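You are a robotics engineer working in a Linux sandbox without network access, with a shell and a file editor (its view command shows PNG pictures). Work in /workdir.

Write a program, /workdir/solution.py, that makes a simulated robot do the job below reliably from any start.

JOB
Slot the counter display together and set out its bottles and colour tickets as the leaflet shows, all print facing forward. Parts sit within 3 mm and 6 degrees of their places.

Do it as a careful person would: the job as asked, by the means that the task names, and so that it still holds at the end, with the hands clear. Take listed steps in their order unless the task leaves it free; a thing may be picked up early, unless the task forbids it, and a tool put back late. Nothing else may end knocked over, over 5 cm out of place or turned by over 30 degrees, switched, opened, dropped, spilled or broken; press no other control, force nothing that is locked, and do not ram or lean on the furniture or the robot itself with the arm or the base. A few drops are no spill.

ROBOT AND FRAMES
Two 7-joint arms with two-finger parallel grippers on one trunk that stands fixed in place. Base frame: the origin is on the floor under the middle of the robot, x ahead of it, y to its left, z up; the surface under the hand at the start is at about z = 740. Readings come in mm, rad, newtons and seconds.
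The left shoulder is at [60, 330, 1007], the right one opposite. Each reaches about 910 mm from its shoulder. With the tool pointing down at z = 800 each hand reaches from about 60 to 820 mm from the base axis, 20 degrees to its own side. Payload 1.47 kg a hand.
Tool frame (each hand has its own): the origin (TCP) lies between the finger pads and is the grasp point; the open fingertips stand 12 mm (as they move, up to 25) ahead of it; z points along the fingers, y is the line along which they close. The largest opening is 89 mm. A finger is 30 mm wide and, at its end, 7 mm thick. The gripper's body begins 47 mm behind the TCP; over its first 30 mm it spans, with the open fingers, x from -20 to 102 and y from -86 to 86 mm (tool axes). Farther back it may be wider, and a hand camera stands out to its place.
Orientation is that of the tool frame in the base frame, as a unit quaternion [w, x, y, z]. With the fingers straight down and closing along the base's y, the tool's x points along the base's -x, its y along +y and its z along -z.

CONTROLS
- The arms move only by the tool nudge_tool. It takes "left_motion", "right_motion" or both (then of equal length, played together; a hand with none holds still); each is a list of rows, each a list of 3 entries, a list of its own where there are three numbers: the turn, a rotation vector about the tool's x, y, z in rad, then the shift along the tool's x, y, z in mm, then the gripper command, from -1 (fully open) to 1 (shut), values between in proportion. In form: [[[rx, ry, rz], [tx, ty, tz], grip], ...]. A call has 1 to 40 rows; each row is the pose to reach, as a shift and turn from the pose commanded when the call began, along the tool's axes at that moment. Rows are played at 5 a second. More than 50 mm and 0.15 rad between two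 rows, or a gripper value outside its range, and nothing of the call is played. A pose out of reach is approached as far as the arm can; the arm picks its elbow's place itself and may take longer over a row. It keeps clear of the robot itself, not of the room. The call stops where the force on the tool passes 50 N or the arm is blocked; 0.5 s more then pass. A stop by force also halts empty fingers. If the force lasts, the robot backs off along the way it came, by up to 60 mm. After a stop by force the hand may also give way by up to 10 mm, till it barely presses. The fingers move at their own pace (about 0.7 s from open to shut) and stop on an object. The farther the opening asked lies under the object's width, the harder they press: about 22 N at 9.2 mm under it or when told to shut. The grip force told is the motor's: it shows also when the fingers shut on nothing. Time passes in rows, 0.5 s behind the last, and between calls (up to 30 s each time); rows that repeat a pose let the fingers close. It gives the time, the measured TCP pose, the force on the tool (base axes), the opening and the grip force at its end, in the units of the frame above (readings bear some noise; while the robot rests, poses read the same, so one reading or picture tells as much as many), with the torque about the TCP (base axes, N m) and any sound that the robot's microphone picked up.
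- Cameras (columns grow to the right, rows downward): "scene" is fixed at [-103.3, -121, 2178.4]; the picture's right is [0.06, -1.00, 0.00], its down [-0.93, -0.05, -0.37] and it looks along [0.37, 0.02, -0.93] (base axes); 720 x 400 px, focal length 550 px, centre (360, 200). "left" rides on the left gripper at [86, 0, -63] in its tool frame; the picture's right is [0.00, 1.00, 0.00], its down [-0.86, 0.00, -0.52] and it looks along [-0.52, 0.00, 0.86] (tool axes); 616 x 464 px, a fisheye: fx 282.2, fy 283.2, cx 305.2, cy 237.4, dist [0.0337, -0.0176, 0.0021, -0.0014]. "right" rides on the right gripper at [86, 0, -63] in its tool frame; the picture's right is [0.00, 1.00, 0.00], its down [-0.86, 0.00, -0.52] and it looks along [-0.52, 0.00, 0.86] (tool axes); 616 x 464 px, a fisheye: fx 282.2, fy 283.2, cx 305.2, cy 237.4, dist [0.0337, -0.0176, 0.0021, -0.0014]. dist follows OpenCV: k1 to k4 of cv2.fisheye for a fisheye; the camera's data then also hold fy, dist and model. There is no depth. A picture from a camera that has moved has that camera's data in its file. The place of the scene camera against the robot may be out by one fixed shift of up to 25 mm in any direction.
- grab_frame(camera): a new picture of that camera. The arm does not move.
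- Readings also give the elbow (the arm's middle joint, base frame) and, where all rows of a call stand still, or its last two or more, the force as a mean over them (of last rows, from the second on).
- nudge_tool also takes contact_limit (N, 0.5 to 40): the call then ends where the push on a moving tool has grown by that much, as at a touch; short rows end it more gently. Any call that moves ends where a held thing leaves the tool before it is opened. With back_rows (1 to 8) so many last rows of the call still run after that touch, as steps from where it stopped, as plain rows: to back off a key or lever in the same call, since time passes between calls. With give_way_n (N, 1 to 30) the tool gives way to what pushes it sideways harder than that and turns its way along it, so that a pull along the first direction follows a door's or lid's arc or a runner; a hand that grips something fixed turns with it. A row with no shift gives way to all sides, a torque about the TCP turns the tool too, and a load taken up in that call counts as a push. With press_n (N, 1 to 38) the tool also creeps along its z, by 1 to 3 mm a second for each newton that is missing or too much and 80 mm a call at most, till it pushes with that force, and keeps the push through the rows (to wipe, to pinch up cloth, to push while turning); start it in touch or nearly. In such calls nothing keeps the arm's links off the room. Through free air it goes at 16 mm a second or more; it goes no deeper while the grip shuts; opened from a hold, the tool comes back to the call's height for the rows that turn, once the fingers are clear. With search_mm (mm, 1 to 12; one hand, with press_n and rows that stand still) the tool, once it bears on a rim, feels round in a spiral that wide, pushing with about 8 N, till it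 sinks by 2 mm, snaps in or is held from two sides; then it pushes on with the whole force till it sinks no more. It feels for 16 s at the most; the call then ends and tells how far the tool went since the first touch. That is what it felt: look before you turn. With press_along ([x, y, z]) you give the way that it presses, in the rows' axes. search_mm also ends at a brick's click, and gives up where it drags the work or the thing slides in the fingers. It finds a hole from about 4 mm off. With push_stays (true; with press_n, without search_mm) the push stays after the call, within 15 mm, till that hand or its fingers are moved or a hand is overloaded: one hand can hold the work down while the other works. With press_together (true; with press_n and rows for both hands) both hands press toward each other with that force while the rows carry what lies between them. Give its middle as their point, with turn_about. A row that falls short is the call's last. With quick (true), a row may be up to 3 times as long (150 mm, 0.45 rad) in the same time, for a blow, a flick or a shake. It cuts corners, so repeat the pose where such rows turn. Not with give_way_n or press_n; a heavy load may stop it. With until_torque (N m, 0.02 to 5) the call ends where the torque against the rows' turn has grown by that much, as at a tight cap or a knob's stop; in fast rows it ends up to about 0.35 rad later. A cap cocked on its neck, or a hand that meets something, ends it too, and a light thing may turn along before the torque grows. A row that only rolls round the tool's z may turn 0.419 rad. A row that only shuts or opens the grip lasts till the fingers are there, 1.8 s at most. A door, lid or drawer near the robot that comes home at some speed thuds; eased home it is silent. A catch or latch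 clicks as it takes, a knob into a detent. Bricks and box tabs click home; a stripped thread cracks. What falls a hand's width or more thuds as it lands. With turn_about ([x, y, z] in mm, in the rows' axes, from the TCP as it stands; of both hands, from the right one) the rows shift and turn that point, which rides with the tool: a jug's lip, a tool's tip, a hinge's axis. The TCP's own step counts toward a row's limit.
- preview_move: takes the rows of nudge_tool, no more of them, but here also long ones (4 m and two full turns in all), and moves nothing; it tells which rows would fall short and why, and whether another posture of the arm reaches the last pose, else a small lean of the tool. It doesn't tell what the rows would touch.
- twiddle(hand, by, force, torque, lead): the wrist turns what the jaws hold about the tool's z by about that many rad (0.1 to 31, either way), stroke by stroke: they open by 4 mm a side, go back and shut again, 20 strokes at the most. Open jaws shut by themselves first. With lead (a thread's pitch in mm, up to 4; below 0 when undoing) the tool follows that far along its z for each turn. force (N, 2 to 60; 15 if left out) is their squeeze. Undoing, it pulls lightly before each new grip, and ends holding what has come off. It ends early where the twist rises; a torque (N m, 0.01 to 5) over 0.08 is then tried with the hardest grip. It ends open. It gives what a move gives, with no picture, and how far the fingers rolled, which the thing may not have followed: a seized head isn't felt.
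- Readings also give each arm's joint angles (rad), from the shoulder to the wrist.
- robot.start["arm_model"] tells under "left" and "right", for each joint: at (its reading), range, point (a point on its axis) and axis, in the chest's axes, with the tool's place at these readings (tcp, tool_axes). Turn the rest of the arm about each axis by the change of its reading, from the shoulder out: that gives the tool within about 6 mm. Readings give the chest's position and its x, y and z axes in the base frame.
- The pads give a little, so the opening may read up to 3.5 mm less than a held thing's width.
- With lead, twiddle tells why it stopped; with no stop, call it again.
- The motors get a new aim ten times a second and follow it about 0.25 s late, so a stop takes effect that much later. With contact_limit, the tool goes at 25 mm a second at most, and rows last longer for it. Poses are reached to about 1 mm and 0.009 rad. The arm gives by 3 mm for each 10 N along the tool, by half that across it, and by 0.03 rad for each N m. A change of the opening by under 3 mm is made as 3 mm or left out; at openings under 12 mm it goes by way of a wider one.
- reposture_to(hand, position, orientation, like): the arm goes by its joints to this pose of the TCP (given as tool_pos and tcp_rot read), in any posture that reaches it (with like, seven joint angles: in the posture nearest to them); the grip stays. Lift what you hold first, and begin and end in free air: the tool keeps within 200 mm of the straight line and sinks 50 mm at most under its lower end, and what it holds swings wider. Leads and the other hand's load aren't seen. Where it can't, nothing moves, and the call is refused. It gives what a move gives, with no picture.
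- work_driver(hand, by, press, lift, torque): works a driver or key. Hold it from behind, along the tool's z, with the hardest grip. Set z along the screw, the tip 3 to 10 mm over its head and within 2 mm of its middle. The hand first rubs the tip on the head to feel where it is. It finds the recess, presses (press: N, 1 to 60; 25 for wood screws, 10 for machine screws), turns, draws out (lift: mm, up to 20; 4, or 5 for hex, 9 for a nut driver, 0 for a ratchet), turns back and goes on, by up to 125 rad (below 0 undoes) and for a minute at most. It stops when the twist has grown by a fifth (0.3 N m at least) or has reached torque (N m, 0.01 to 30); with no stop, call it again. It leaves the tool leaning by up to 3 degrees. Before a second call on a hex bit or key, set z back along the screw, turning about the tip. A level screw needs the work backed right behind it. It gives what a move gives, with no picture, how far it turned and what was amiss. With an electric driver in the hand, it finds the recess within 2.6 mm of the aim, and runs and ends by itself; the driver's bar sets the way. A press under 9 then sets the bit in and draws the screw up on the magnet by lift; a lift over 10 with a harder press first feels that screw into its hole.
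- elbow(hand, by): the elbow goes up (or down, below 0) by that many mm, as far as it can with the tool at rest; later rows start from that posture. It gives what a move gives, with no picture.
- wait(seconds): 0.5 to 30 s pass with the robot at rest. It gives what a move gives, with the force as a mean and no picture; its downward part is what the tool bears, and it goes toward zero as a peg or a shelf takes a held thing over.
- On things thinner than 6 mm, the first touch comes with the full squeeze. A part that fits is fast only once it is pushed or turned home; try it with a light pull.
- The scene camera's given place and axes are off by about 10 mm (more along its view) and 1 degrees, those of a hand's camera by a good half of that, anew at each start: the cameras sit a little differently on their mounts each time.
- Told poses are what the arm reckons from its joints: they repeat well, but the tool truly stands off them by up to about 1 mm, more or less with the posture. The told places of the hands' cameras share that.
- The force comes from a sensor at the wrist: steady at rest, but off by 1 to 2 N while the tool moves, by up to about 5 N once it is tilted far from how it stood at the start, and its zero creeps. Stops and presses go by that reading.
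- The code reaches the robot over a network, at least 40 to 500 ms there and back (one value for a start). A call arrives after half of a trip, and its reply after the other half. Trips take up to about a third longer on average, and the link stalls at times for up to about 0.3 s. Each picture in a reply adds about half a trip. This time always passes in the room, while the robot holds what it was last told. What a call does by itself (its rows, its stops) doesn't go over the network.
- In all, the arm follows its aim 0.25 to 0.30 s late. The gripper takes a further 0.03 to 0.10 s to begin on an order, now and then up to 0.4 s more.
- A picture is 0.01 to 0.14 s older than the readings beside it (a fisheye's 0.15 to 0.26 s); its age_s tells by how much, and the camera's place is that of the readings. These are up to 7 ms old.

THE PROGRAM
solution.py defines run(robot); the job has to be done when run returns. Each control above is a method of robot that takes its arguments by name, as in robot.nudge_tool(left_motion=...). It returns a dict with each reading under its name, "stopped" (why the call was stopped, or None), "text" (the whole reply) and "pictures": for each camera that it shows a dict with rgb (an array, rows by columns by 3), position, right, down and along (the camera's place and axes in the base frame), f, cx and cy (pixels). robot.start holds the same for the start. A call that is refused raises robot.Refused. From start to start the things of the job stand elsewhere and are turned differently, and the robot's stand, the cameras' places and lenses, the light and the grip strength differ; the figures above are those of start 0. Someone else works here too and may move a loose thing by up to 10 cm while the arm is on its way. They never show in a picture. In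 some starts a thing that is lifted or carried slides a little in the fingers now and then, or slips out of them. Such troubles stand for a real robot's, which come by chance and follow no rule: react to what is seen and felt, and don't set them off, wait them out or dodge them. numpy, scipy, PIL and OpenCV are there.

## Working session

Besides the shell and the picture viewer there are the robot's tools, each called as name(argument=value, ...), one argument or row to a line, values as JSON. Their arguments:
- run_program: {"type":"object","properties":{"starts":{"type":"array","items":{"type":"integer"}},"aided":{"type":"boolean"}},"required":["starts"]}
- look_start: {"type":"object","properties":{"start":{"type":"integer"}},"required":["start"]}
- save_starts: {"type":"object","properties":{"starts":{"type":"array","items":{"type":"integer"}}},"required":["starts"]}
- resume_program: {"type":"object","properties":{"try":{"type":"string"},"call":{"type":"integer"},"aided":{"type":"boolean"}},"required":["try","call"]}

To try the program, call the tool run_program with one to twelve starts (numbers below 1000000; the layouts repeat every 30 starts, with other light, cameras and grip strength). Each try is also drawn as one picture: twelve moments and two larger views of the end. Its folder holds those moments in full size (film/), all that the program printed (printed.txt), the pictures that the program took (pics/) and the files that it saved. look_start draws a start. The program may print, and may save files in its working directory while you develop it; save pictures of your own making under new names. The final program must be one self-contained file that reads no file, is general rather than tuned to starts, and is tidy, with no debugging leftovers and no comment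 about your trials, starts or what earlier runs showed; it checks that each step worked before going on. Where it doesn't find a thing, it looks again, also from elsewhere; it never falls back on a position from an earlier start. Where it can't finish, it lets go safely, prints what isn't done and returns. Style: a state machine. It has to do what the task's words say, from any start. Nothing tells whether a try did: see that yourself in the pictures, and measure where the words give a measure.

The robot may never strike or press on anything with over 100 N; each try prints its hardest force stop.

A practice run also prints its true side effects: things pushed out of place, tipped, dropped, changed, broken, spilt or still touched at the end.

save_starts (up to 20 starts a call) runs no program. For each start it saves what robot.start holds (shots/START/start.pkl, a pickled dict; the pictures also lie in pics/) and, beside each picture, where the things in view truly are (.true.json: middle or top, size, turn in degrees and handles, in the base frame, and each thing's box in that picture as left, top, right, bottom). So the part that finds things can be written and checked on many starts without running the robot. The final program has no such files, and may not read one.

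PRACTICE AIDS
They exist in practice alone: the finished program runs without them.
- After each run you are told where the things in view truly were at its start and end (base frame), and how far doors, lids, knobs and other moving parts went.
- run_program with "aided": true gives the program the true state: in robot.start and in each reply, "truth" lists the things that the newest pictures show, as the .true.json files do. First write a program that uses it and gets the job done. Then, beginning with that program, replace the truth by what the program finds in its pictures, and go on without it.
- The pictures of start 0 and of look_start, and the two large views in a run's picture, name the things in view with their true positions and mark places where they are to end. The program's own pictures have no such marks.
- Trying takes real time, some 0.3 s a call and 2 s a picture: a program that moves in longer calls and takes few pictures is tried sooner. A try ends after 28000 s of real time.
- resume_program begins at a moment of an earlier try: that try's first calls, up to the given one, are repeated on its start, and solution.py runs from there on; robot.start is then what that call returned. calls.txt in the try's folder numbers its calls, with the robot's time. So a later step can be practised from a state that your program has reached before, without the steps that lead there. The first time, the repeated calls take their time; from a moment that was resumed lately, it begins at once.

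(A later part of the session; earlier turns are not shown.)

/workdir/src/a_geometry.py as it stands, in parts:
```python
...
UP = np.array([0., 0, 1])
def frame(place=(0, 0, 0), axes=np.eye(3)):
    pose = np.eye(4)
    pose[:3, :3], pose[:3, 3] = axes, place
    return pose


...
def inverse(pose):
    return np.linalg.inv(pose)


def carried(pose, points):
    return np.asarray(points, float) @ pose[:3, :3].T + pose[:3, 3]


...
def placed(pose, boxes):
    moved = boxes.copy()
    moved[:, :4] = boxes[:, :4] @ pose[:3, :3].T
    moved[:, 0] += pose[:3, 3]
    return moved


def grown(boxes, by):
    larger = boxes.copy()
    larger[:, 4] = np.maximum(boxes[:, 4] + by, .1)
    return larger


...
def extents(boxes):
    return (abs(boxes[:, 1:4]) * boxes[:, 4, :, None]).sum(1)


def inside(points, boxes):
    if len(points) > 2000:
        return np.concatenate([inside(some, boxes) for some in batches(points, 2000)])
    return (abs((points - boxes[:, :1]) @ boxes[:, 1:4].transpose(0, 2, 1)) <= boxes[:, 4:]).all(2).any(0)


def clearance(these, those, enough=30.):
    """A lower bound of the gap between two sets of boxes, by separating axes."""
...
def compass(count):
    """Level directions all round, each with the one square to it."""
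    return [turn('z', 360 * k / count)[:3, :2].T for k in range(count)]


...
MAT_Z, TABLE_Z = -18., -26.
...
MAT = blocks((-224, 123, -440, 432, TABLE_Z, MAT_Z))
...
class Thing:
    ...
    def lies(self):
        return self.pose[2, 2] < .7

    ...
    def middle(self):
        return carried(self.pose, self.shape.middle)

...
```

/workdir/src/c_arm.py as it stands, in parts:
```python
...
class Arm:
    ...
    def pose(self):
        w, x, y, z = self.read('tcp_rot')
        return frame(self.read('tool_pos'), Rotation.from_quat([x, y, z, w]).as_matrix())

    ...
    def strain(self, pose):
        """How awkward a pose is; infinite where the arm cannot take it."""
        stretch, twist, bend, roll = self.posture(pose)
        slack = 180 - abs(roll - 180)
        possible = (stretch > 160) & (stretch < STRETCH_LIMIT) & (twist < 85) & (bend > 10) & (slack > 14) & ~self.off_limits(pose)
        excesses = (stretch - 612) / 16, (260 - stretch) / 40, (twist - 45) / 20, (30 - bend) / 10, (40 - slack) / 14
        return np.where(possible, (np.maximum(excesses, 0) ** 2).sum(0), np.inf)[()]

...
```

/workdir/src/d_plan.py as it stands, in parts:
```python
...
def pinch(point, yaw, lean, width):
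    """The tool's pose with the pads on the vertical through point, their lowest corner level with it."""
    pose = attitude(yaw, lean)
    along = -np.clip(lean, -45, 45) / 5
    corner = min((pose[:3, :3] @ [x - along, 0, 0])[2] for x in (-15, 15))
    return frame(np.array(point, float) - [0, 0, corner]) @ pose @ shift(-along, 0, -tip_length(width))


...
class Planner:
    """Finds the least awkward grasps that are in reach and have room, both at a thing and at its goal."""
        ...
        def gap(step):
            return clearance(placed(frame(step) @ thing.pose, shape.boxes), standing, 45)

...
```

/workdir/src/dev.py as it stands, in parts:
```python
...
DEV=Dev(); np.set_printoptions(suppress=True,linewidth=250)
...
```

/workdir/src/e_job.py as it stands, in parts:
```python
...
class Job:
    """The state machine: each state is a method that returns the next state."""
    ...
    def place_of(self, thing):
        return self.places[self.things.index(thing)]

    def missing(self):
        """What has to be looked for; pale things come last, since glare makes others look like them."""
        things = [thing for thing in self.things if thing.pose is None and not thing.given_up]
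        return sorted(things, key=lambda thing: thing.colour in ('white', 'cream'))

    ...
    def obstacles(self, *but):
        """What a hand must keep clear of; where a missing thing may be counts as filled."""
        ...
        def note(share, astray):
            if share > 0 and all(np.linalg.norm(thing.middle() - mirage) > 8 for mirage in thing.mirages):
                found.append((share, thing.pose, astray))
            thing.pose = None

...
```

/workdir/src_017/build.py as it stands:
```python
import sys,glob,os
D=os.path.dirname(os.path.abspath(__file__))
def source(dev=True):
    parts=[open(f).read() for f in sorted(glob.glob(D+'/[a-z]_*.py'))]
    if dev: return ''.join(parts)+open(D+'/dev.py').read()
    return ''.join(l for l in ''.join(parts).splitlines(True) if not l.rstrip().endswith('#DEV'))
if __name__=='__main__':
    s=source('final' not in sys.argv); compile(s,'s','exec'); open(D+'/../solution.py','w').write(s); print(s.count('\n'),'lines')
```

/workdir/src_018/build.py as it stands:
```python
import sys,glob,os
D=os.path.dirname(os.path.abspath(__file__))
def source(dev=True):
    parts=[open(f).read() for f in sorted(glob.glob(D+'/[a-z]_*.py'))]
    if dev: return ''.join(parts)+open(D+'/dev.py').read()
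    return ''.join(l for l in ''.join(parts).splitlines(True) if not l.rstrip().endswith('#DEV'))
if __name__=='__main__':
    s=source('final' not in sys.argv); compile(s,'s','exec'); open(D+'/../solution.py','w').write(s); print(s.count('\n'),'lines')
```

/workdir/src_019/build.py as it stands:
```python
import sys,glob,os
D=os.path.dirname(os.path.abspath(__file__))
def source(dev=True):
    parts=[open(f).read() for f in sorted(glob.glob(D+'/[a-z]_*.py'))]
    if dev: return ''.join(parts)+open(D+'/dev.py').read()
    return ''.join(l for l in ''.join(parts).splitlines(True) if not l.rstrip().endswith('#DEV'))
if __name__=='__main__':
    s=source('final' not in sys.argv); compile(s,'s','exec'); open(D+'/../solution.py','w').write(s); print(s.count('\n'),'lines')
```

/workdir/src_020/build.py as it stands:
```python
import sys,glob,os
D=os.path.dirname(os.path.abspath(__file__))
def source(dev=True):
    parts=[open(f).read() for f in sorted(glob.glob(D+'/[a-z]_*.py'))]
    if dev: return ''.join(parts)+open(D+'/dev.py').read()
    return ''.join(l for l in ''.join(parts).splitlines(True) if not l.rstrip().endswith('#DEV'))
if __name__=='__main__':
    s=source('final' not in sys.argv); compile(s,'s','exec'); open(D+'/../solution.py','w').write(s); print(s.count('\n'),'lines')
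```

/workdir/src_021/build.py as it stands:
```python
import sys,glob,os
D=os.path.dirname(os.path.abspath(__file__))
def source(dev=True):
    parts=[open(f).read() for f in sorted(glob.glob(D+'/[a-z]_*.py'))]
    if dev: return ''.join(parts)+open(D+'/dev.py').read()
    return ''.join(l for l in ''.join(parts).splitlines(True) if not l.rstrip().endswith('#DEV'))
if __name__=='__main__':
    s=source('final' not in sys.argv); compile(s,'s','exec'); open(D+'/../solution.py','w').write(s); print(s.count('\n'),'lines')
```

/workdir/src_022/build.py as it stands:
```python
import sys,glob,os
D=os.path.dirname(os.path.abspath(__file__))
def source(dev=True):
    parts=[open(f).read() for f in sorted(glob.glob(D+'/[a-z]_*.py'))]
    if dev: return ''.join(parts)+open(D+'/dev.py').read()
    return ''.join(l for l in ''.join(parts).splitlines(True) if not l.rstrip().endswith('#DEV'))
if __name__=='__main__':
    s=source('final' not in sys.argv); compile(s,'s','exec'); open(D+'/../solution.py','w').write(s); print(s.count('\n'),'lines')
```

View /workdir/runs/023_start122/film.png

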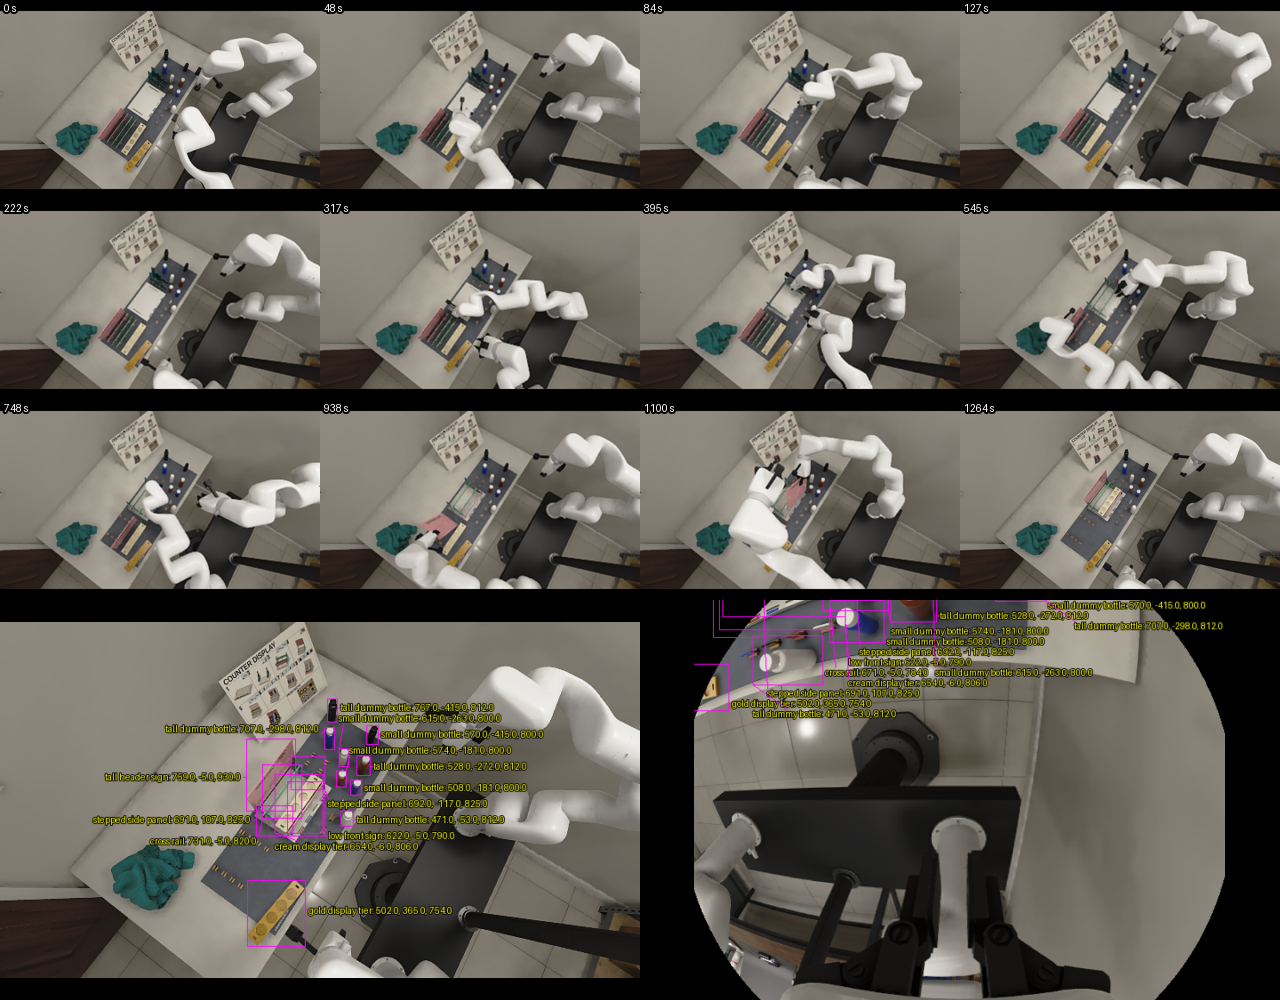

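```bash
cd /workdir && python src/build.py && cd w && cat v2.py && (T=1 bash two.sh v2.py $(seq 0 35) > /tmp/v2_all.txt 2>&1 &) ; cat ../src/b_vision.py
```

```text
2486 lines
from fall import *
C=cases(); out={}
for i in [int(a) for a in sys.argv[1:]]:
    run,k=C[i]; J,V,T,d=load(run,k); t=T[0]; t0=time.time(); print(i,run,k,len(V),end=' ')
    t.pose=None; t.last_pose=frame(d['extra']['last'])@J.room@inverse(frame(J.room[:3,3]))@frame(-t.shape.middle); S.DEV.truth=d['extra']['truth']
    notes=[]; S.DEV.note=lambda *a:notes.append(' '.join(str(x) for x in a))
    J.locate(t,V,.55,130)
    print(*[n for n in notes if not n.startswith('print')],[n for n in notes if n.startswith('print')][:1],'mine',t.pose is not None and round(np.degrees(np.arccos(t.pose[2,2]))),round(time.time()-t0),'s',flush=True)
    pickle.dump((t.pose,t.astray),open(f'/tmp/v2_{i}.pkl','wb'))


# ---------------------------------------------------------------- pictures

# Hue, its spread (degrees), and the least saturation of each colour.
HUES = {'teal': (177, 22, .25), 'green': (135, 30, .13), 'pink': (350, 20, .14), 'gold': (40, 13, .4),
        'cream': (45, 20, .1), 'amber': (15, 14, .4), 'blue': (230, 16, .38)}
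VIEW_DOUBT = np.array([.45, .45, .45, .0013, .0013, .0013])
MOUNT_DOUBT = np.array([6, 6, 6, .012, .012, .012])


class Camera:
    """What is learnt about a hand camera: how it sits on its mount, and its colour cast."""

    def __init__(self, picture):
        self.mount = np.eye(4)
        self.balance_on(picture)

    def balance_on(self, picture):
        pixels = picture['rgb'].reshape(-1, 3)[::7].astype(float)
        pixels = pixels[(pixels.max(1) < 250) & (pixels.min(1) > .6 * pixels.max(1))]
        light = pixels[pixels.sum(1) > np.percentile(pixels.sum(1), 80)]
        cast = np.median(light / light.mean(1, keepdims=True), axis=0)
        self.balance = (np.array([1.02, 1.005, .975]) / cast).astype(np.float32)


class View:
    """A fisheye picture, with the robot's parts that stood in the way when it was taken."""

    def __init__(self, picture, camera, robot_boxes):
        u, _, v = np.linalg.svd(np.array([picture['right'], picture['down'], picture['along']], float).T)
        self.told, self.camera = frame(picture['position'], u @ v), camera
        self.robot_boxes = np.array([box for box in robot_boxes if not inside(self.told[None, :3, 3], grown(box[None], 10))[0]])
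        self.focal, self.centre = np.array([picture['f'], picture['fy']]), np.array([picture['cx'], picture['cy']])
        self.lens, self.error = picture['dist'], np.eye(4)
        rgb = cv2.GaussianBlur(picture['rgb'].astype(np.float32), (0, 0), .7)
        clipped = ramp(rgb, 232, 250)
        rgb *= camera.balance
        rgb += (rgb.max(2, keepdims=True) - rgb) * clipped
        self.rgb, self.matches = rgb / np.float32(np.percentile(rgb[::4, ::4].mean(2), 92)), {}
        self.glare = clipped.max(2)

    @property
    def pose(self):
        return self.told @ self.camera.mount @ self.error

    def project(self, points):
        local = carried(inverse(self.pose), points)
        radius = np.hypot(local[..., 0], local[..., 1]) + 1e-9
        angle = np.arctan2(radius, local[..., 2])
        square, k = np.minimum(angle, 1.4) ** 2, self.lens
        bent = angle * (1 + square * (k[0] + square * (k[1] + square * (k[2] + square * k[3]))))
        return local[..., :2] * (bent / radius)[..., None] * self.focal + self.centre

    def shows(self, pixels):
        size = np.array(self.rgb.shape[1::-1])
        return ((pixels > 5) & (pixels < size - 6)).all(-1) & (np.linalg.norm(pixels - self.centre, axis=-1) < 300)

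    def match(self, colour):
        """How well each pixel agrees with a colour, from 0 to 1."""
        if colour not in self.matches:
            hue, saturation, value = cv2.split(cv2.cvtColor(self.rgb, cv2.COLOR_RGB2HSV))
            if colour == 'white':
                match = ramp(saturation, .32, .2) * ramp(value, .15, .3)
                match *= ramp((self.rgb[..., 2] - self.rgb[..., 0]) / (value + .01), .13, .06)
            elif colour == 'black':
                match = ramp(value, .42, .22) * ramp(saturation * value, .09, .05)
            else:
                middle, width, least = HUES[colour]
                match = ramp(abs(wrapped(hue - middle)), 1.4 * width, .8 * width) * ramp(saturation, .7 * least, 1.2 * least)
                match *= ramp(saturation * value, .015, .035)
                if colour == 'cream':
                    match = np.maximum(match * ramp(value, .25, .4), .7 * self.glare) * ramp(saturation, .55, .42)
            self.matches[colour] = match.astype(np.float32)
        return self.matches[colour]

    def edges(self):
        return cv2.morphologyEx(self.rgb.mean(2), cv2.MORPH_GRADIENT, np.ones((3, 3))) > .06

    def matching(self, colours, pixels):
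        """Agreement at pixels whose first index runs along colours."""
        result = np.zeros(pixels.shape[:-1], np.float32)
        for colour in set(colours):
            result[colours == colour] = sample(self.match(colour), pixels[colours == colour])
        return result


def sample(image, pixels):
    flat = pixels.reshape(-1, 2).astype(np.float32)
    padded = np.zeros((len(flat) // 1024 + 1, 1024, 2), np.float32)
    padded.reshape(-1, 2)[:len(flat)] = flat
    values = cv2.remap(image, padded, None, cv2.INTER_LINEAR)
    return values.reshape(-1, *image.shape[2:])[:len(flat)].reshape(pixels.shape[:-1] + image.shape[2:])


def contrast(one, other):
    return np.linalg.norm(one - other, axis=-1) / (.35 + (one + other).mean(-1) / 2)


def visible(view, thing, others):
    """The outline of a thing as far as a view can show it: wires, points, normals."""
    eye = view.pose[:3, 3]
    points, normals, counts = thing.shape.outline(carried(inverse(thing.pose), eye))
    points, normals = carried(thing.pose, points), normals @ thing.pose[:3, :3].T
    wires = np.nonzero(counts & view.shows(view.project(points)))[0]
    points, normals = points[wires], normals[wires]
    free = ~hidden(eye, points, joined(placed(thing.pose, thing.shape.core), grown(view.robot_boxes, 1.5)))
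    forward = points + 2 * unit(eye - points)
    free &= ~hidden(eye, forward, others) & ~hidden(eye, forward - 1.5 * normals, others)
    return wires[free], points[free], normals[free]


def trace(view, thing, others, reach):
    """Looks for the thing's edge across its expected outline, up to reach steps either way.

    A step is a pixel, or more where the thing is near or round. Edges that have the thing's colour
    inside are preferred, but others count too, since glossy faces mirror what is near them.
    """
    wires, points, normals = visible(view, thing, others)
    pixels, colours, radius = view.project(points), thing.shape.colours[wires], thing.shape.radius[wires, None]
    per_mm = (view.project(points + .1 * normals) - pixels) / .1
    size = np.clip(np.linalg.norm(per_mm, axis=1, keepdims=True) * np.where(radius > 3, .9, .45), 1, 2.2)
    across, steps = unit(per_mm), np.arange(-reach - 3, reach + 3.1, .5)
    line = pixels[:, None] + steps[:, None] * (across * size)[:, None]
    rgb, match = sample(view.rgb, line), view.matching(colours, line)
    deep = view.matching(colours, view.project(points - np.minimum(radius, 8) * normals))[:, None] * (radius > 3)

    def part(values, offset):
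        return values[:, 6 + offset:len(steps) - 6 + offset]

    below, here, above = (np.linalg.norm(part(rgb, k + 1) - part(rgb, k - 1), axis=-1) for k in (-1, 0, 1))
    within, without = np.maximum(part(match, -3) + part(match, -5), 1.2 * deep) / 2, (part(match, 3) + part(match, 5)) / 2
    strength = contrast(part(rgb, -3), part(rgb, 3))
    worth = (here >= below) & (here > above) & (strength > np.where(within > .35, .06, .1))
    merit = worth * np.maximum(within * (1 - .75 * without), .15) * strength / (strength + .25) * np.exp(-.5 * (steps[6:-6] / reach) ** 2)
    rows, best = np.arange(len(wires)), merit.argmax(1)
    a, b, c = below[rows, best], here[rows, best], above[rows, best]
    offset = steps[6 + best] + .25 * np.clip((c - a) / (2 * b - a - c + 1e-9), -1, 1)
    found, trust = merit[rows, best] > 0, np.where(within[rows, best] > .35, 1, .5)
    edges = carried(inverse(thing.pose), points), normals, pixels + offset[:, None] * across * size, across / size, trust
    return len(wires), *(values[found] for values in edges)


def fit(views, doubts, surroundings, reaches=(6, 4, 2.5, 2), pivots=None, mounts=False):
    """Moves things so that their outlines agree with the views.

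    doubts gives for each thing how far it may be off (three shifts, three turns) about its pivot,
    which is its own pose unless pivots names another. surroundings(thing) gives what may hide it.
    With mounts the cameras' seats are fitted too. Returns, for each thing, how many points of its
    outline were found, and how many should be visible.
    """
    things, cameras = list(doubts), list(dict.fromkeys(view.camera for view in views)) if mounts else []
    slot = {item: slice(6 * k, 6 * k + 6) for k, item in enumerate([*things, *views, *cameras])}
    doubt = np.concatenate([*[doubts[thing] for thing in things], *[VIEW_DOUBT] * len(views), *[MOUNT_DOUBT] * len(cameras)])
    pivot = {thing: screw(unscrew((pivots or {}).get(thing, thing.pose))) for thing in things}
    rest = {thing: screw(unscrew(inverse(pivot[thing]) @ thing.pose)) for thing in things}
    seats, state = {camera: camera.mount for camera in cameras}, np.zeros(len(doubt))
    for view in views:
        view.error = np.eye(4)

    def leverage(pose, points, slopes):
        return np.hstack([slopes @ pose[:3, :3], np.cross(points - pose[:3, 3], slopes) @ pose[:3, :3]])

    for reach in reaches:
        traces = {}
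        for thing in things:
            others = surroundings(thing)
            traces.update({(thing, view): trace(view, thing, others, reach) for view in views})
        for width in (.6 * reach, .35 * reach, .2 * reach, .2 * reach):
            matrix, pull, hits = np.diag(doubt ** -2.), -state / doubt ** 2, dict.fromkeys(things, 0)
            for (thing, view), (_, local, normals, seen, across, trust) in traces.items():
                points = carried(thing.pose, local)
                pixels = view.project(points)
                miss = ((seen - pixels) * across).sum(1)
                slopes = normals * ((view.project(points + .1 * normals) - pixels) * across).sum(1, keepdims=True) / .1
                rows = np.zeros((len(points), len(doubt)))
                rows[:, slot[thing]] = leverage(pivot[thing] @ screw(state[slot[thing]]), points, slopes)
                rows[:, slot[view]] = -leverage(view.pose, points, slopes)
                if mounts:
                    rows[:, slot[view.camera]] = rows[:, slot[view]]
                weights = trust / (1 + (miss / width) ** 2) / max(1, reach / 2.5) ** 2
                matrix += rows.T @ (rows * weights[:, None])
                pull += rows.T @ (miss * weights)
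                hits[thing] += trust[abs(miss) < 1.1].sum()
            state += np.linalg.solve(matrix, pull)
            for thing in things:
                thing.pose = pivot[thing] @ screw(state[slot[thing]]) @ rest[thing]
            for view in views:
                view.error = screw(state[slot[view]])
            for camera in cameras:
                camera.mount = seats[camera] @ screw(state[slot[camera]])
    return {thing: (hits[thing], sum(traces[thing, view][0] for view in views)) for thing in things}


def share_of(hits, count):
    """The share of an outline that was found, marked down where little of it shows."""
    return hits / (count + 8)


def sweep(views, thing, poses, depth, others, count=150):
    """Scores many poses of a thing: its colour depth mm inside the outline, and a change across it."""
    shape, axes, places = thing.shape, poses[:, :3, :3], poses[:, None, :3, 3]
    some = np.random.default_rng(0).permutation(len(shape.points))[:count]
    gained, asked = np.zeros(len(poses)), np.zeros(len(poses))
    for view in views:
        eye = view.pose[:3, 3]
        points, normals, counts = shape.outline(((eye - places) @ axes)[:, 0], some)
        points, normals = points @ axes.transpose(0, 2, 1) + places, normals @ axes.transpose(0, 2, 1)
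        which, wires = np.nonzero(counts)
        points, normals = points[which, wires], normals[which, wires]
        inner, outer = view.project(points - depth * normals), view.project(points + depth * normals)
        free = view.shows(inner) & view.shows(outer)
        cells, back = np.unique(np.round(points[free] / 8).astype(np.int64) @ [1, 1 << 12, 1 << 24], True, True)[1:]
        probes = points[free][cells]
        free[free] = ~hidden(eye, probes + 12 * unit(eye - probes), joined(others, view.robot_boxes))[back]
        which, colours, inner, outer = which[free], shape.colours[some][wires[free]], inner[free], outer[free]
        change = contrast(sample(view.rgb, inner), sample(view.rgb, outer))
        score = view.matching(colours, inner) * (1 - .3 * view.matching(colours, outer)) * change / (change + .1)
        gained += np.bincount(which, score, len(poses))
        asked += np.bincount(which, minlength=len(poses))
    return gained / (asked + .15 * asked.max() + 1)


def tinted(views, colour, points):
    """Which points show the colour, with some edge near by, in most of the views that reach them."""
    agree, shown = np.zeros(len(points)), np.zeros(len(points))
    for view in views:
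        pixels = view.project(points)
        free = view.shows(pixels) & ~hidden(view.pose[:3, 3], points, view.robot_boxes)
        likely = cv2.dilate(view.match(colour), np.ones((5, 5))) * cv2.dilate(view.edges().astype(np.uint8), np.ones((61, 61)))
        agree += free * sample(likely, pixels)
        shown += free
    return agree > .55 * np.maximum(shown, 1)


def likeliest(views, thing, poses, depth, others, count):
    """The best few of the poses, no two alike."""
    scores = np.concatenate([np.zeros(0)] + [sweep(views, thing, some, depth, others) for some in batches(poses, 3000)])
    middles, best = poses[:, :3, :3] @ thing.shape.middle + poses[:, :3, 3], []
    while len(best) < count and len(scores) and scores.max() > .12:
        k = scores.argmax()
        best.append(poses[k])
        alike = (np.linalg.norm(middles - middles[k], axis=1) < 4 * depth) & ((poses * poses[k])[:, :3, :3].sum((1, 2)) > 2.5)
        scores[alike] = 0
    return best


def lattice(origin, xs, ys, attitudes=(np.eye(4),)):
    """Every attitude at every point of a grid in the x-y plane of origin."""
    poses = np.tile(np.array(attitudes)[:, None], (1, len(xs) * len(ys), 1, 1))
    poses[..., :2, 3] += np.array(np.meshgrid(xs, ys)).reshape(2, -1).T
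    return origin @ poses.reshape(-1, 4, 4)


def around(half, step):
    return np.arange(-half, half + step / 2, step)


# ---------------------------------------------------------------- fallen parts

def hull(views, colour, points, screens, twins):
    """Which points show the colour, or glare next to it, in nearly all the views that see them; in how many; and how far from an edge.

    A view tells nothing about a point that it shows in front of one of the twins, which have that colour too.
    """
    shown, agrees = np.zeros((2, len(views), len(points)), bool)
    within = np.zeros(shown.shape, np.float32)
    for k, view in enumerate(views):
        pixels, match = view.project(points), view.match(colour)
        match = np.maximum(match, view.glare * (cv2.dilate(match, np.ones((25, 25))) > .6))
        patch = cv2.erode(cv2.dilate(match, np.ones((7, 7))), np.ones((5, 5))) > .4
        scale = np.linalg.norm(points - view.pose[:3, 3], axis=1) / view.focal[0]
        shown[k], agrees[k] = view.shows(pixels), sample(patch.astype(np.float32), pixels) > .3
        within[k] = np.minimum(sample(distance_transform_edt(patch & ~view.edges()).astype(np.float32), pixels) * scale, 40)
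    likely = np.nonzero((agrees & shown).any(0))[0]
    for some, (k, view) in itertools.product(np.array_split(likely, 1 + len(likely) // 8000), enumerate(views)):
        eye = view.pose[:3, 3]
        shown[k, some] &= ~hidden(eye, points[some], joined(screens, view.robot_boxes)) & ~hidden(eye, 3 * points[some] - 2 * eye, twins)
    agree = (agrees & shown).sum(0)
    return agree >= .7 * shown.sum(0), agree, (within * shown).sum(0) / np.maximum(agree, 1)


def varied(middles, count, quota):
    """Indices of the first few of the points, but no more than a quota from any one spot while there are others."""
    spots = np.round(middles / 24).astype(np.int64) @ [1, 1 << 12, 1 << 24]
    order, ranks = np.argsort(spots, kind='stable'), np.zeros(len(spots), int)
    ranks[order] = np.arange(len(spots)) - np.searchsorted(spots[order], spots[order])
    return np.argsort(ranks // quota, kind='stable')[:count]


def bred(poses, scores, count, shape, size, chance):
    """The best few poses, no two alike, each with a dozen more that lie about size from it."""
    poses = poses[np.argsort(-scores)[:40 * count]]
    features = np.hstack([poses[:, :3, :3] @ shape.middle + poses[:, :3, 3], poses[:, :3, 1:3].reshape(-1, 6) * shape.half.max() / 1.5])
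    distinct = np.sort(np.unique(np.round(features / (3 * size)), axis=0, return_index=True)[1])
    poses = poses[distinct[varied(features[distinct, :3], count, 20 + count // 60)]]
    parents = np.repeat(poses, 12, 0)
    steps = chance.normal(0, size, (len(parents), 6)) * chance.choice((.3, 1, 1, 2.5), (len(parents), 1))
    levers = np.maximum(np.roll(shape.half, 1), np.roll(shape.half, 2))
    offspring = parents.copy()
    offspring[:, :3, :3] = parents[:, :3, :3] @ Rotation.from_rotvec(1.5 * steps[:, 3:] / levers).as_matrix()
    offspring[:, :3, 3] += (parents - offspring)[:, :3, :3] @ shape.middle + steps[:, :3]
    return np.concatenate([poses, offspring])


def homed(views, thing, poses, others, count):
    """The best few poses near the given ones, by a random search that narrows down."""
    chance = np.random.default_rng(0)
    for depth, kept in ((5, 300), (4, 200), (3, 120), (2.5, 80), (2, 60)):
        scores = np.concatenate([sweep(views, thing, some, depth, others, 60) for some in batches(poses, 3000)])
        poses = bred(poses, scores, min(kept, 20 + len(poses) // 20), thing.shape, depth / 2, chance)
    return likeliest(views, thing, poses, 2, others, count)


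def tumbled(views, thing, floor, span, solids, twins, barred):
    """Poses of any attitude, within span of a point of the floor, in which the thing would fill what shows its colour."""
    chance, shape, step, count = np.random.default_rng(0), thing.shape, 4., 200000
    size = np.array([2 * (span + shape.half.max()), 2 * (span + shape.half.max()), 260]) // step
    corner, cells = floor - size * step * (.5, .5, 0), np.indices(size.astype(int)).reshape(3, -1).T
    possible, witnesses, within = hull(views, thing.colour, corner + step * cells, grown(solids, -.5), twins)
    filled = possible & (witnesses >= 2)
    filled[filled] = ~inside(corner + step * cells[filled], barred)
    middles = (corner + step * cells)[filled]
    middles = middles[np.linalg.norm((middles - floor)[:, :2], axis=1) < span]
    middles = middles[inside(middles, grown(solids, 1.3 * shape.half.max()))]
    if len(middles) < 10:
        return np.zeros((0, 4, 4))
    distances = np.minimum(step * distance_transform_edt(~filled.reshape(size.astype(int))), np.where(possible, 3, 25).reshape(size.astype(int)))
    distances += .5 * np.maximum(within * filled - 2 * shape.half.min() - 2, 0).reshape(distances.shape)
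    body = chance.permutation(shape.points[shape.colours == thing.colour])[:40]

    def filling(poses):
        points = body @ poses[:, :3, :3].transpose(0, 2, 1) + poses[:, None, :3, 3] - corner
        index = np.clip(np.round(points / step), 0, size - 1).astype(int)
        lowest = points[..., 2].min(1)
        return np.minimum(lowest, 0) - .7 * ramp(lowest, 12, 24) - distances[index[..., 0], index[..., 1], index[..., 2]].mean(1)

    odds = (abs(SIDES[:, 2, :3]) @ shape.half) ** -.7
    odds[SIDES[:, 2, 2] > .5] = odds.max()
    tilts = Rotation.from_rotvec(chance.normal(0, 1, (count, 3)) * chance.choice((.01, .15, .5), (count, 1)))
    poses = SIDES[chance.choice(len(SIDES), count, p=odds / odds.sum())]
    poses[:, :3, :3] = (tilts * Rotation.from_rotvec(chance.uniform(0, 7, (count, 1)) * (0, 0, 1))).as_matrix() @ poses[:, :3, :3]
    poses[:, :3, 3] = chance.choice(middles, count)
    poses[:, :3, 3] += chance.uniform(-2, 2, (count, 3)) - poses[:, :3, :3] @ shape.middle
    for size_of_step, kept in ((6, 3000), (4, 3000), (3, 3000), (2, 3000), (1.5, 600)):
        scores = np.concatenate([filling(some) for some in batches(poses, 10000)])
        best = np.argsort(-scores)[:80000]
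        best = best[varied(poses[best, :3, :3] @ shape.middle + poses[best, :3, 3], 20000, 500)]
        outlines = np.concatenate([sweep(views, thing, some, 2 + size_of_step / 2, solids, 40) for some in batches(poses[best], 4000)])
        poses = bred(poses[best], scores[best] + 12 * outlines, kept, shape, size_of_step, chance)
    return poses


def lettering(views, thing, pose, others):
    """How plainly the views show print where the thing would have it at this pose; None if they do not see that face."""
    height, half, size = thing.lettering
    across, heights = np.meshgrid(around(half, 1), height + size * np.array([-1.8, 1.8, -.5, 0, .5]))
    points, plain = carried(pose, np.stack([0 * across - thing.shape.half[0], across, heights], -1)), []
    for view in views:
        eye, pixels = view.pose[:3, 3], view.project(points)
        covered = hidden(eye, points.reshape(-1, 3), joined(others, grown(view.robot_boxes, 2))).reshape(5, -1)
        free = (view.shows(pixels) & ~covered).all(0)
        if unit(points.mean((0, 1)) - eye) @ pose[:3, 0] > .4 and free.mean() > .35:
            grey = sample(view.rgb.mean(2), pixels[:, free])
            marks = abs(grey[2:] - np.clip(grey[2:], grey[:2].min(0), grey[:2].max(0)))
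            plain.append(marks.mean() / (.05 + grey.mean()))
    return np.mean(plain) if plain else None
```

```bash
cd /workdir/w && cat > h4.py <<'E'
def run(robot):
    job=Job(robot); choose=job.choose; todo=[]
    drags=Planner.drags
    def forced(P):
        t=P.thing; opening=max(14,.55*t.diameter)
        standing=P.obstacles[(P.obstacles[:,0]+extents(P.obstacles))[:,2]>P.room[2,3]+MAT_Z+4]
        yaws=np.degrees(np.arctan2(t.pose[1,2],t.pose[0,2]))+np.arange(0,360,180 if t.diameter else 30)
        axis=t.pose[:3,2] if t.diameter else t.pose[:3,1]
        ways=[w for w,_ in compass(24)]
        ways.sort(key=lambda w:abs(w@axis)*(1 if len(todo)%2 else -1))
        for w in ways:
            step=w*50
            if min(clearance(placed(frame(step*s)@t.pose,t.shape.boxes),standing) for s in(.5,1))<6: continue
            if not inside((carried(inverse(P.room),t.middle()+step)*(1,1,0))[None],grown(MAT,(-30,-30,50)))[0]: continue
            for lean,yaw,arm in itertools.product((0,20,-20),yaws,P.arms):
                press=pinch(t.middle()+UP*.8*t.shape.half.min(),yaw,lean,opening); poses=[frame(step*s)@press for s in np.linspace(0,1,9)]
                if arm.strain(np.array(poses)).max()<4 and all(arm.gap(p,standing,opening)>3 for p in poses):
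                    DEV.note('NOTE drag',t.name,t.middle().round(),step.round(),'along',round(abs(w@axis),2),lean); yield arm,opening,press,poses[-1]; return
    Planner.drags=forced
    def pick():
        if job.missing(): return job.search
        if not todo:
            b=[t for t in job.things if t.kind=='bottle' and t.lies()]
            todo.extend([None,job.things[7],*b,*b])
        t=todo.pop()
        if t is None: return job.stop
        job.place=job.wanted=job.place_of(t); job.place.tries=1
        return job.drag
    pick.__name__='choose'; job.choose=pick; job.make_way=pick
    job.run(job.raise_arms)
E
sleep 570; ls /tmp/two_*.txt -lt | head -3
```

```text
-rw-r--r-- 1 agent agent  130 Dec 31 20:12 /tmp/two_34.txt
-rw-r--r-- 1 agent agent  127 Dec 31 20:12 /tmp/two_35.txt
-rw-r--r-- 1 agent agent  161 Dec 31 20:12 /tmp/two_33.txt
```

```bash
cd /workdir/w; cut -c1-200 /tmp/v2_all.txt; cat sim.py | head -80; cat sim2.py
```

```text
0 018_60 3 5 found left side panel [0.2, -0.75] [  18.1 -128.9    0.7] r[-0.2  0.  -0.3] err [-0.   1.  -1.5] tilt 0 [] mine 0 14 s
1 018_60 5 5 found right side panel [0.82] [  18.8 -216.2  -17.5] r[-0.1  0.  -0.1] err [-0.3  0.7 -1.7] tilt 0 [] mine 0 0 s
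2 018_62 3 5 found left side panel [-0.77] [-11.1   7.5   1.5] r[-88.4  13.4 -12.7] err [-0.3 -0.2 -1.5] tilt 90 [] mine 89 13 s
3 018_62 5 5 found right side panel [-0.86] [-10.6   7.7   2. ] r[-89.7  13.  -12.8] err [-0.2  0.2 -2.5] tilt 90 [] mine 90 14 s
4 018_64 3 5 found left side panel [-0.71] [  7.2 -74.3  -0.8] r[ 0.1  0.1 -0.2] err [ 1.1 -0.1 -0.3] tilt 0 [] mine 0 14 s
5 018_64 5 5 found right side panel [-0.62] [  7.3 -74.4  -0.9] r[ 0.1  0.  -0.2] err [ 1.1 -0.2 -0.4] tilt 0 [] mine 0 14 s
6 018_66 3 5 found left side panel [0.19, -0.82] [  18.1 -168.8  -11.6] r[21.3  0.1 -0.2] err [-0.4  0.6 -0.8] tilt 22 [] mine 21 15 s
7 018_66 5 5 found right side panel [0.22, 0.66, -0.7] [  18.3 -169.1  -11.8] r[20.6  0.2 -0.2] err [-0.1  0.1 -0.6] tilt 21 [] mine 21 14 s
8 018_67 7 5 found right side panel [-0.73] [  18.8 -196.8   -7.4] r[-81.1  -0.3   0.8] err [ 0.6 -1.1 -0.7] tilt 82 [] mine 81 14 s
9 018_69 11 5 found middle rail [-0.83] [-8.8 -0.   9.7] r[   1.2   -6.4 -178.9] err [0.4 1.  0.4] tilt 4 [] mine 4 15 s
10 018_69 13 5 found rear rail [-0.86] [-9.   0.1  9.4] r[-4.2 -0.1  0.9] err [0.4 0.1 0.1] tilt 4 [] mine 4 17 s
11 018_69 15 5 found header sign [-0.83] [-22.  289.   -3.6] r[ -0.  -90.3   0.2] err [0.  0.5 0.4] tilt 90 ['print header sign [0, None]'] mine 90 17 s
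12 018_69 19 5 found front sign [0.86] [ 57.4 290.4 -17.8] r[ 0.  -0.4 -0.1] err [0.3 0.3 0.7] tilt 0 [] mine 0 0 s
13 018_70 3 5 found left side panel [-0.8] [14.1 -9.   2.6] r[-89.8   0.3  -0. ] err [-0.1  0.4 -1.1] tilt 90 [] mine 90 14 s
14 018_70 5 5 found right side panel [-0.78] [  21.2 -203.5   -8.3] r[-81.1   0.4   0.3] err [ 0.7  0.1 -1.1] tilt 82 [] mine 81 15 s
15 018_71 11 5 found middle rail [0.33, -0.82] [-16.9  57.   23.5] r[   0.7   17.5 -178.8] err [0.6 0.4 0.2] tilt 11 [] mine 11 17 s
16 018_71 13 5 found rear rail [-0.77] [ 38.4 143.4  49.2] r[-32.4  37.   -7.7] err [ 0.6  0.3 -0.4] tilt 50 [] mine 49 17 s
17 018_71 15 3 found header sign [0.23, -0.85] [ 23.8 289.5 -11. ] r[-1.4 28.4 -5. ] err [0.5 0.2 0.1] tilt 29 ['print header sign [None, 23]'] mine 28 11 s
18 018_71 17 3 found front sign [0.13, -0.52] None ['print front sign [None, 0]'] mine False 11 s
19 018_71 19 5 found cream tier [0.15, 0.29, 0.32, 0.33, -0.85] [-55.4  88.6   5.5] r[   1.3    0.1 -176. ] err [ 1.1  0.  -0.5] tilt 0 [] mine 1 51 s
20 018_71 21 5 found gold tier [0.86] [-138.6  253.9  -18.4] r[-0.1 -0.1  1. ] err [ 0.9  0.3 -0.5] tilt 0 [] mine 0 7 s
21 018_72 3 5 found left side panel [0.84] [  17.  -170.   -18.3] r[ 4.3 -0.  -0.1] err [ 0.2 -0.9 -0.1] tilt 4 [] mine 4 0 s
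22 018_72 5 5 found right side panel [0.78] [  16.8 -170.   -18. ] r[ 4.2  0.1 -0.2] err [ 0.1 -0.9  0.2] tilt 4 [] mine 4 0 s
23 018_73 3 5 found left side panel [0.18, -0.81] [  4.7 -45.    1.9] r[-89.3   8.2  -8. ] err [-0.5  0.5 -0.4] tilt 90 [] mine 90 14 s
24 018_73 5 5 found right side panel [0.84] [  18.8 -215.8  -18.1] r[-0.2  0.  -0.1] err [ 0.  -0.  -0.3] tilt 0 [] mine 0 0 s
25 018_74 39 5 found tall amber bottle [0.84] [  -6.  -275.9  -17.6] r[ 0.  -0.1  0. ] err [-0.8  0.3  0.3] tilt 0 [] mine 0 1 s
26 018_74 50 5 found small amber bottle [0.81] [-109.3 -175.5  -17.5] r[0.2 0.1 0. ] err [-0.8  0.6  0.8] tilt 0 [] mine 0 0 s
27 018_74 52 5 found small blue bottle [0.23, 0.2, 0.16, 0.18, 0.86] [-139.  -123.9   -2.2] r[ 90.5  52.4 -90.7] err [-0.5  0.2  0.3] tilt 90 [] mine 90 2 s
28 018_74 54 5 found small white bottle [0.89] [-163.  -334.2  -18. ] r[-0.  -0.1 -0. ] err [-0.8  0.1  0.6] tilt 0 [] mine 0 8 s
29 018_74 56 5 found small black bottle [0.18, 0.16, 0.15, 0.14, 0.76, 0.76, 0.76, 0.43, -0.71] [ -61.7 -298.8   -2.1] r[ 55.2  77.  -55.1] err [-0.6  0.1  0.5] tilt 90 [] mine 90 22 s
30 018_74 58 5 found amber ticket [-0.83] [-173.   -44.6   -0.7] r[89.8 -0.5 -0.8]  ['print amber ticket [None, None, None, None, 70, 0, 1, 1]'] mine 90 11 s
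31 018_74 60 5 found blue ticket [-0.89] [-123.    49.    -0.6] r[89.9  0.1  0.4]  ['print blue ticket [1, 2, 46, 2, None, None, None, None]'] mine 90 11 s
32 018_74 62 5 found white ticket [0.24, 0.38, 0.9] [-160.7  -96.2  -17.9] r[ 0.  -0.7  0.1]  [] mine 1 0 s
33 018_74 64 5 found black ticket [-0.74] [-146.9   20.5   -6.2] r[-89.3   2.9  -0.5]  ['print black ticket [1, 6, 60, 5, None, None, None, None]'] mine 89 13 s
34 018_75 3 5 found left side panel [-0.76] [-11.4  47.1   2.3] r[-87.6  25.  -25. ] err [ 0.1 -0.8  0. ] tilt 90 [] mine 90 14 s
35 018_75 5 5 found right side panel [0.83] [  18.  -216.3  -18.5] r[ 0.   0.1 -0.1] err [ 0.7 -0.4  0.4] tilt 0 [] mine 0 0 s
"""kinematic stand-in: python sim.py layouts..  (planner + routes on truth, no vision)"""
from off import *
import time,itertools
from tr import truth
from scipy.spatial.transform import Rotation as R
class Kin:
    def __init__(s,m,chest):
        s.at=np.array(m['at']); s.range=np.array(m['range']); s.pt=np.array(m['point'])+chest; s.ax=S.unit(np.array(m['axis']))
        s.T0=S.screw(S.unscrew(S.frame(np.array(m['tcp'])+chest,np.array(m['tool_axes']).T))); s.q=s.at.copy(); s.cmd=s.T0.copy(); s.open=88.8
    def fk(s,q):
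        T=np.eye(4); P=[];A=[]
        Rs=R.from_rotvec(s.ax*(q-s.at)[:,None]).as_matrix()
        for i in range(7):
            P.append(T[:3,:3]@s.pt[i]+T[:3,3]); A.append(T[:3,:3]@s.ax[i]); T=T@S.frame(s.pt[i]-Rs[i]@s.pt[i],Rs[i])
        return T@s.T0,np.array(P),np.array(A)
    def step(s,goal,n=4):
        for _ in range(n):
            T,P,A=s.fk(s.q); e=np.r_[(goal[:3,3]-T[:3,3])/300,R.from_matrix(goal[:3,:3]@T[:3,:3].T).as_rotvec()]
            if np.linalg.norm(e)<3e-4: break
            J=np.vstack([np.cross(A,T[:3,3]-P).T/300,A.T]); dq=J.T@np.linalg.solve(J@J.T+1e-5*np.eye(6),e)
            s.q=np.clip(s.q+dq*min(1,.25/abs(dq).max()),s.range[:,0],s.range[:,1])
class Sim(Fake):
    def __init__(s,i):
        Fake.__init__(s,i); c=np.array(s.start['chest position']); s.k={h:Kin(s.start['arm_model'][h],c) for h in('left','right')}; s.clock=0; s.J=None; s.worst={}; s.maxsw=0
    def reply(s,stopped=None):
        r={'stopped':stopped,'text':'','clock':s.clock,'chest position':s.start['chest position']}
        for h,k in s.k.items():
            T,P,A=k.fk(k.q); x,y,z,w=R.from_matrix(T[:3,:3]).as_quat()
            r.update({h+'_tool_pos':T[:3,3].round(1).tolist(),h+'_tcp_rot':[w,x,y,z],h+'_joint angles':k.q.round(3).tolist(),h+'_elbow':P[3].round().tolist(),h+'_opening':k.open,h+'_wrist_force':[0,0,0],h+'_ft_torque':[0,0,0]})
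        return r
    def check(s,h):
        J=s.J; k=s.k[h]; T,P,A=k.fk(k.q); arm=getattr(J,h)
        real=arm.links_at(k.q)
        o=s.k['left' if h=='right' else 'right']; T2,P2,A2=o.fk(o.q)
        oth=S.joined(S.placed(T2,S.hand_boxes(o.open)),J.other(arm).links_at(o.q))
        hand=S.placed(T,S.hand_boxes(k.open))
        for name,g in (('wall',S.clearance(S.joined(real,hand),S.placed(J.truth[0],S.joined(S.WALL,S.LEAFLET)))),('link',S.clearance(real,J.solids(arm.load)) if J.room is not None else 30),('arms',S.clearance(S.joined(real,hand),oth)),('limit',100*min((k.q-k.range[:,0]).min(),(k.range[:,1]-k.q).min()))):
            if g<s.worst.get(name,(30,))[0]: s.worst[name]=(round(float(g)),h,J.place.thing.name if J.place else '',s.state)
        if J.room is not None: s.maxsw=max(s.maxsw,np.linalg.norm(arm.joints(T)[2]-P[3]))
    def nudge_tool(s,left_motion=None,right_motion=None,**o):
        h='left' if left_motion else 'right'; rows=left_motion or right_motion; k=s.k[h]; prev=np.zeros(6); J=s.J; stop=None; base=k.cmd
        assert len(rows)<=40
        for n,(r,t,g) in enumerate(rows):
            x=np.r_[t,r]; d=S.apart(S.screw(prev),S.screw(x)); prev=x
            if d[0]>50 or np.radians(d[1])>.15: raise s.Refused(f'row too long {d}')
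        for n,(r,t,g) in enumerate(rows):
            k.cmd=S.screw(S.unscrew(base@S.screw(np.r_[t,r]))); arm=getattr(J,h)
            if arm.load and s.state=='insert':
                low=(k.cmd@S.inverse(arm.grip))[2,3]-J.target[2,3]
                if low<0: k.cmd=S.raised(k.cmd,-low); stop='as much as was asked'
            k.step(k.cmd); s.clock+=.2; want=(1-g)/2*89
            k.open=max(want,(J.grasp if J.grasp.arm is arm else J.next).width) if want<1 else want
            if n%2==0 or n==len(rows)-1: s.check(h)
            if stop: break
        k.cmd=k.fk(k.q)[0]; s.clock+=.7
        return s.reply(stop)
    def elbow(s,hand,by):
        k=s.k[hand]
        for _ in range(30):
            T,P,A=k.fk(k.q); J=np.vstack([np.cross(A,T[:3,3]-P).T/300,A.T]); n=np.linalg.svd(J)[2][-1]
            g=np.cross(A[:3],P[3]-P[:3])[:,2]@n[:3]
            if abs(g)<8: break
            q=k.q+n*np.sign(g)*.06
            if (q<k.range[:,0]+.03).any() or (q>k.range[:,1]-.03).any(): break
            k.q=q; k.step(k.cmd)
        s.check(hand); s.clock+=1.5; s.elbows=getattr(s,'elbows',0)+1; return s.reply()
    def wait(s,seconds): s.clock+=seconds; return s.reply()
    def preview_move(s,**a): return s.reply()
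    def reposture_to(s,hand,position,orientation,like):
        k=s.k[hand]; w,x,y,z=orientation; k.cmd=S.frame(position,R.from_quat([x,y,z,w]).as_matrix()); q0=k.q; k.q=np.array(like); k.step(k.cmd,60); q1=k.q; s.clock+=2
        if abs(q1-like).max()>.05: print('   like off',np.round(like,2),q1.round(2))
        if True:
            s.elbows=getattr(s,'elbows',0)+1; k.q=(q0+q1)/2; d=S.apart(k.fk(k.q)[0],k.cmd); s.wander=max(getattr(s,"wander",(0,0)),(round(d[0]),round(d[1]))) if s.J.room is not None else (0,0); s.check(hand); k.q=q1
        return s.reply()
def true_poses(J,i):
    T=truth(i); rng=np.random.default_rng(i); by=lambda n:[t for t in T if t['name']==n]
    P=sorted(by('stepped side panel'),key=lambda t:-t['centre'][1]); base=S.shift(P[0]['centre'][0]-20,P[0]['centre'][1]+170,766); out={}
    def put(name,t,yaw=0,h=None):
        th=[x for x in J.things if x.name==name][0]; A=S.turn('z',yaw)
        if t['tilt']>45: A=S.turn('z',-90+(t['yaw']+90)%180-90)@S.turn('y',90)
"""python sim2.py [v] cNN (dump case) | rNN[:name] (random fall)"""
from sim import *
import fall
def random_fall(J,seed,name):
    rng=np.random.default_rng(seed); t=J.things[rng.integers(18)] if not name else rng.choice([t for t in J.things if name in t.name])
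    home=t.middle()
    for p in J.places[:J.things.index(t)]: p.thing.pose=p.goal(J.base); p.thing.done=True; p.tries=1
    if t is J.sign: J.header.pose=J.room@S.STRIP_HOLDERS[0]
    goal=J.place_of(t).goal(J.base)[:3,3]; t.pose=None
    rests={'panel':[S.turn('x',90),S.turn('x',-90)],'strip':[S.turn('y',90),S.turn('y',-90)],'tier':[S.turn('y',180),S.turn('y',90),S.turn('y',180)],'bottle':[S.turn('y',90)],
           'ticket':[S.turn('y',90),S.turn('y',-90),S.turn('x',90),S.turn('x',-90),S.turn('x',180)]}[t.kind]
    for _ in range(3000):
        s=rng.uniform(); c=home*s+goal*(1-s)+rng.normal(0,45,3); yaw=rng.uniform(0,360) if t.kind in('bottle','ticket') else rng.normal(0,20)
        P=S.frame(c)@S.turn('z',yaw)@rests[rng.integers(len(rests))]@S.frame(-t.shape.middle); b=S.placed(P,t.shape.boxes)
        loc=S.carried(S.inverse(J.room),c); fl=J.floored(loc[None])[0,2]+J.room[2,3]
        P=S.raised(P,fl-((b[:,0,2]-S.extents(b)[:,2]).min() if t.kind!='bottle' else c[2]-t.diameter/2)+.01)
        if loc[0]>-230 and S.clearance(S.placed(P,S.grown(t.shape.boxes,-1.5)),J.obstacles() if 0 else S.joined(J.solids(t),S.placed(J.room,S.joined(S.MAT,S.LEAFLET))))>0: t.pose=P; return t
    return None
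def case(arg,verbose):
    n,_,name=arg[1:].partition(':'); n=int(n); rob=Sim(n%30); J=SJ(rob); rob.J=J; D=S.DEV; log=[]
    if arg[0]=='c':
        run,k=fall.cases()[n]; d=pickle.load(open(glob.glob(rd(run)+f'/f{k:03d}_*.pkl')[0],'rb'))
        for t in [J.base,*J.things]: t.pose=d['poses'][t.name]
        J.room=J.base.pose; t=[t for t in J.things if t.name==d['things'][0]][0]; t.pose,t.astray=pickle.load(open(f'/tmp/v2_{n}.pkl','rb'))
        if not t.astray: return
        for p in J.places[:J.things.index(t)]: p.thing.pose=p.goal(J.base); p.thing.done=True; p.tries=1
        for o in J.things:
            if o.pose is None: o.given_up=True
    else:
        J.room,P=true_poses(J,n%30); J.base.pose=J.room
        for t in J.things: t.pose=P[t.name]
        t=random_fall(J,n,name)
        if t is None: print(arg,'no place'); return
        t.astray=True
    J.truth=(J.room,{}); where=D.where(J,t); verbose and print(J.room[:3,3],t.name,where,S.carried(S.inverse(J.room),t.middle()),flush=True); J.place_of(t).tries=1; t.vouched=True
    for n_ in('call','views','fitted','lowered','calibrated','found','finish','dump'): setattr(D,n_,lambda *a,**k:None)
    steps=[]
    def state(job,st):
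        rob.state=st.__name__; steps.append(rob.state)
        if t.done or t.given_up or len(steps)>70: raise StopIteration
    def note(*a):
        if verbose or a[0] in('TROUBLE','NOTE back off','NOTE no relay'):
            l=' '.join(str(x) for x in a).replace('np.float64','')
            if l not in log or verbose: log.append(l); print('    ',l,f'[{rob.state}]',flush=True)
    D.state=state; D.note=note; S.print=lambda *a:None; t0=time.time(); rob.state=''
    for arm in J.arms: arm.asked_opening=30; arm.straighten(arm.rest)
    rob.worst={}
    try: J.run(J.choose)
    except StopIteration: pass
    print(arg,'OK ' if t.done else 'FAIL',t.name,J.room[:2,3].round(),where,'takes',steps.count('take'),'handovers',steps.count('receive'),'troubles',J.troubles,'cpu',round(time.time()-t0),{k:(v[0],v[1][0],v[3]) for k,v in rob.worst.items() if v[0]<8},flush=True)
if __name__=='__main__':
    for a in sys.argv[1:]:
        if a!='v': case(a,'v' in sys.argv)
```

```bash
cd /workdir && python src/build.py && cat w/h4.py >> solution.py
```

```text
2486 lines
```

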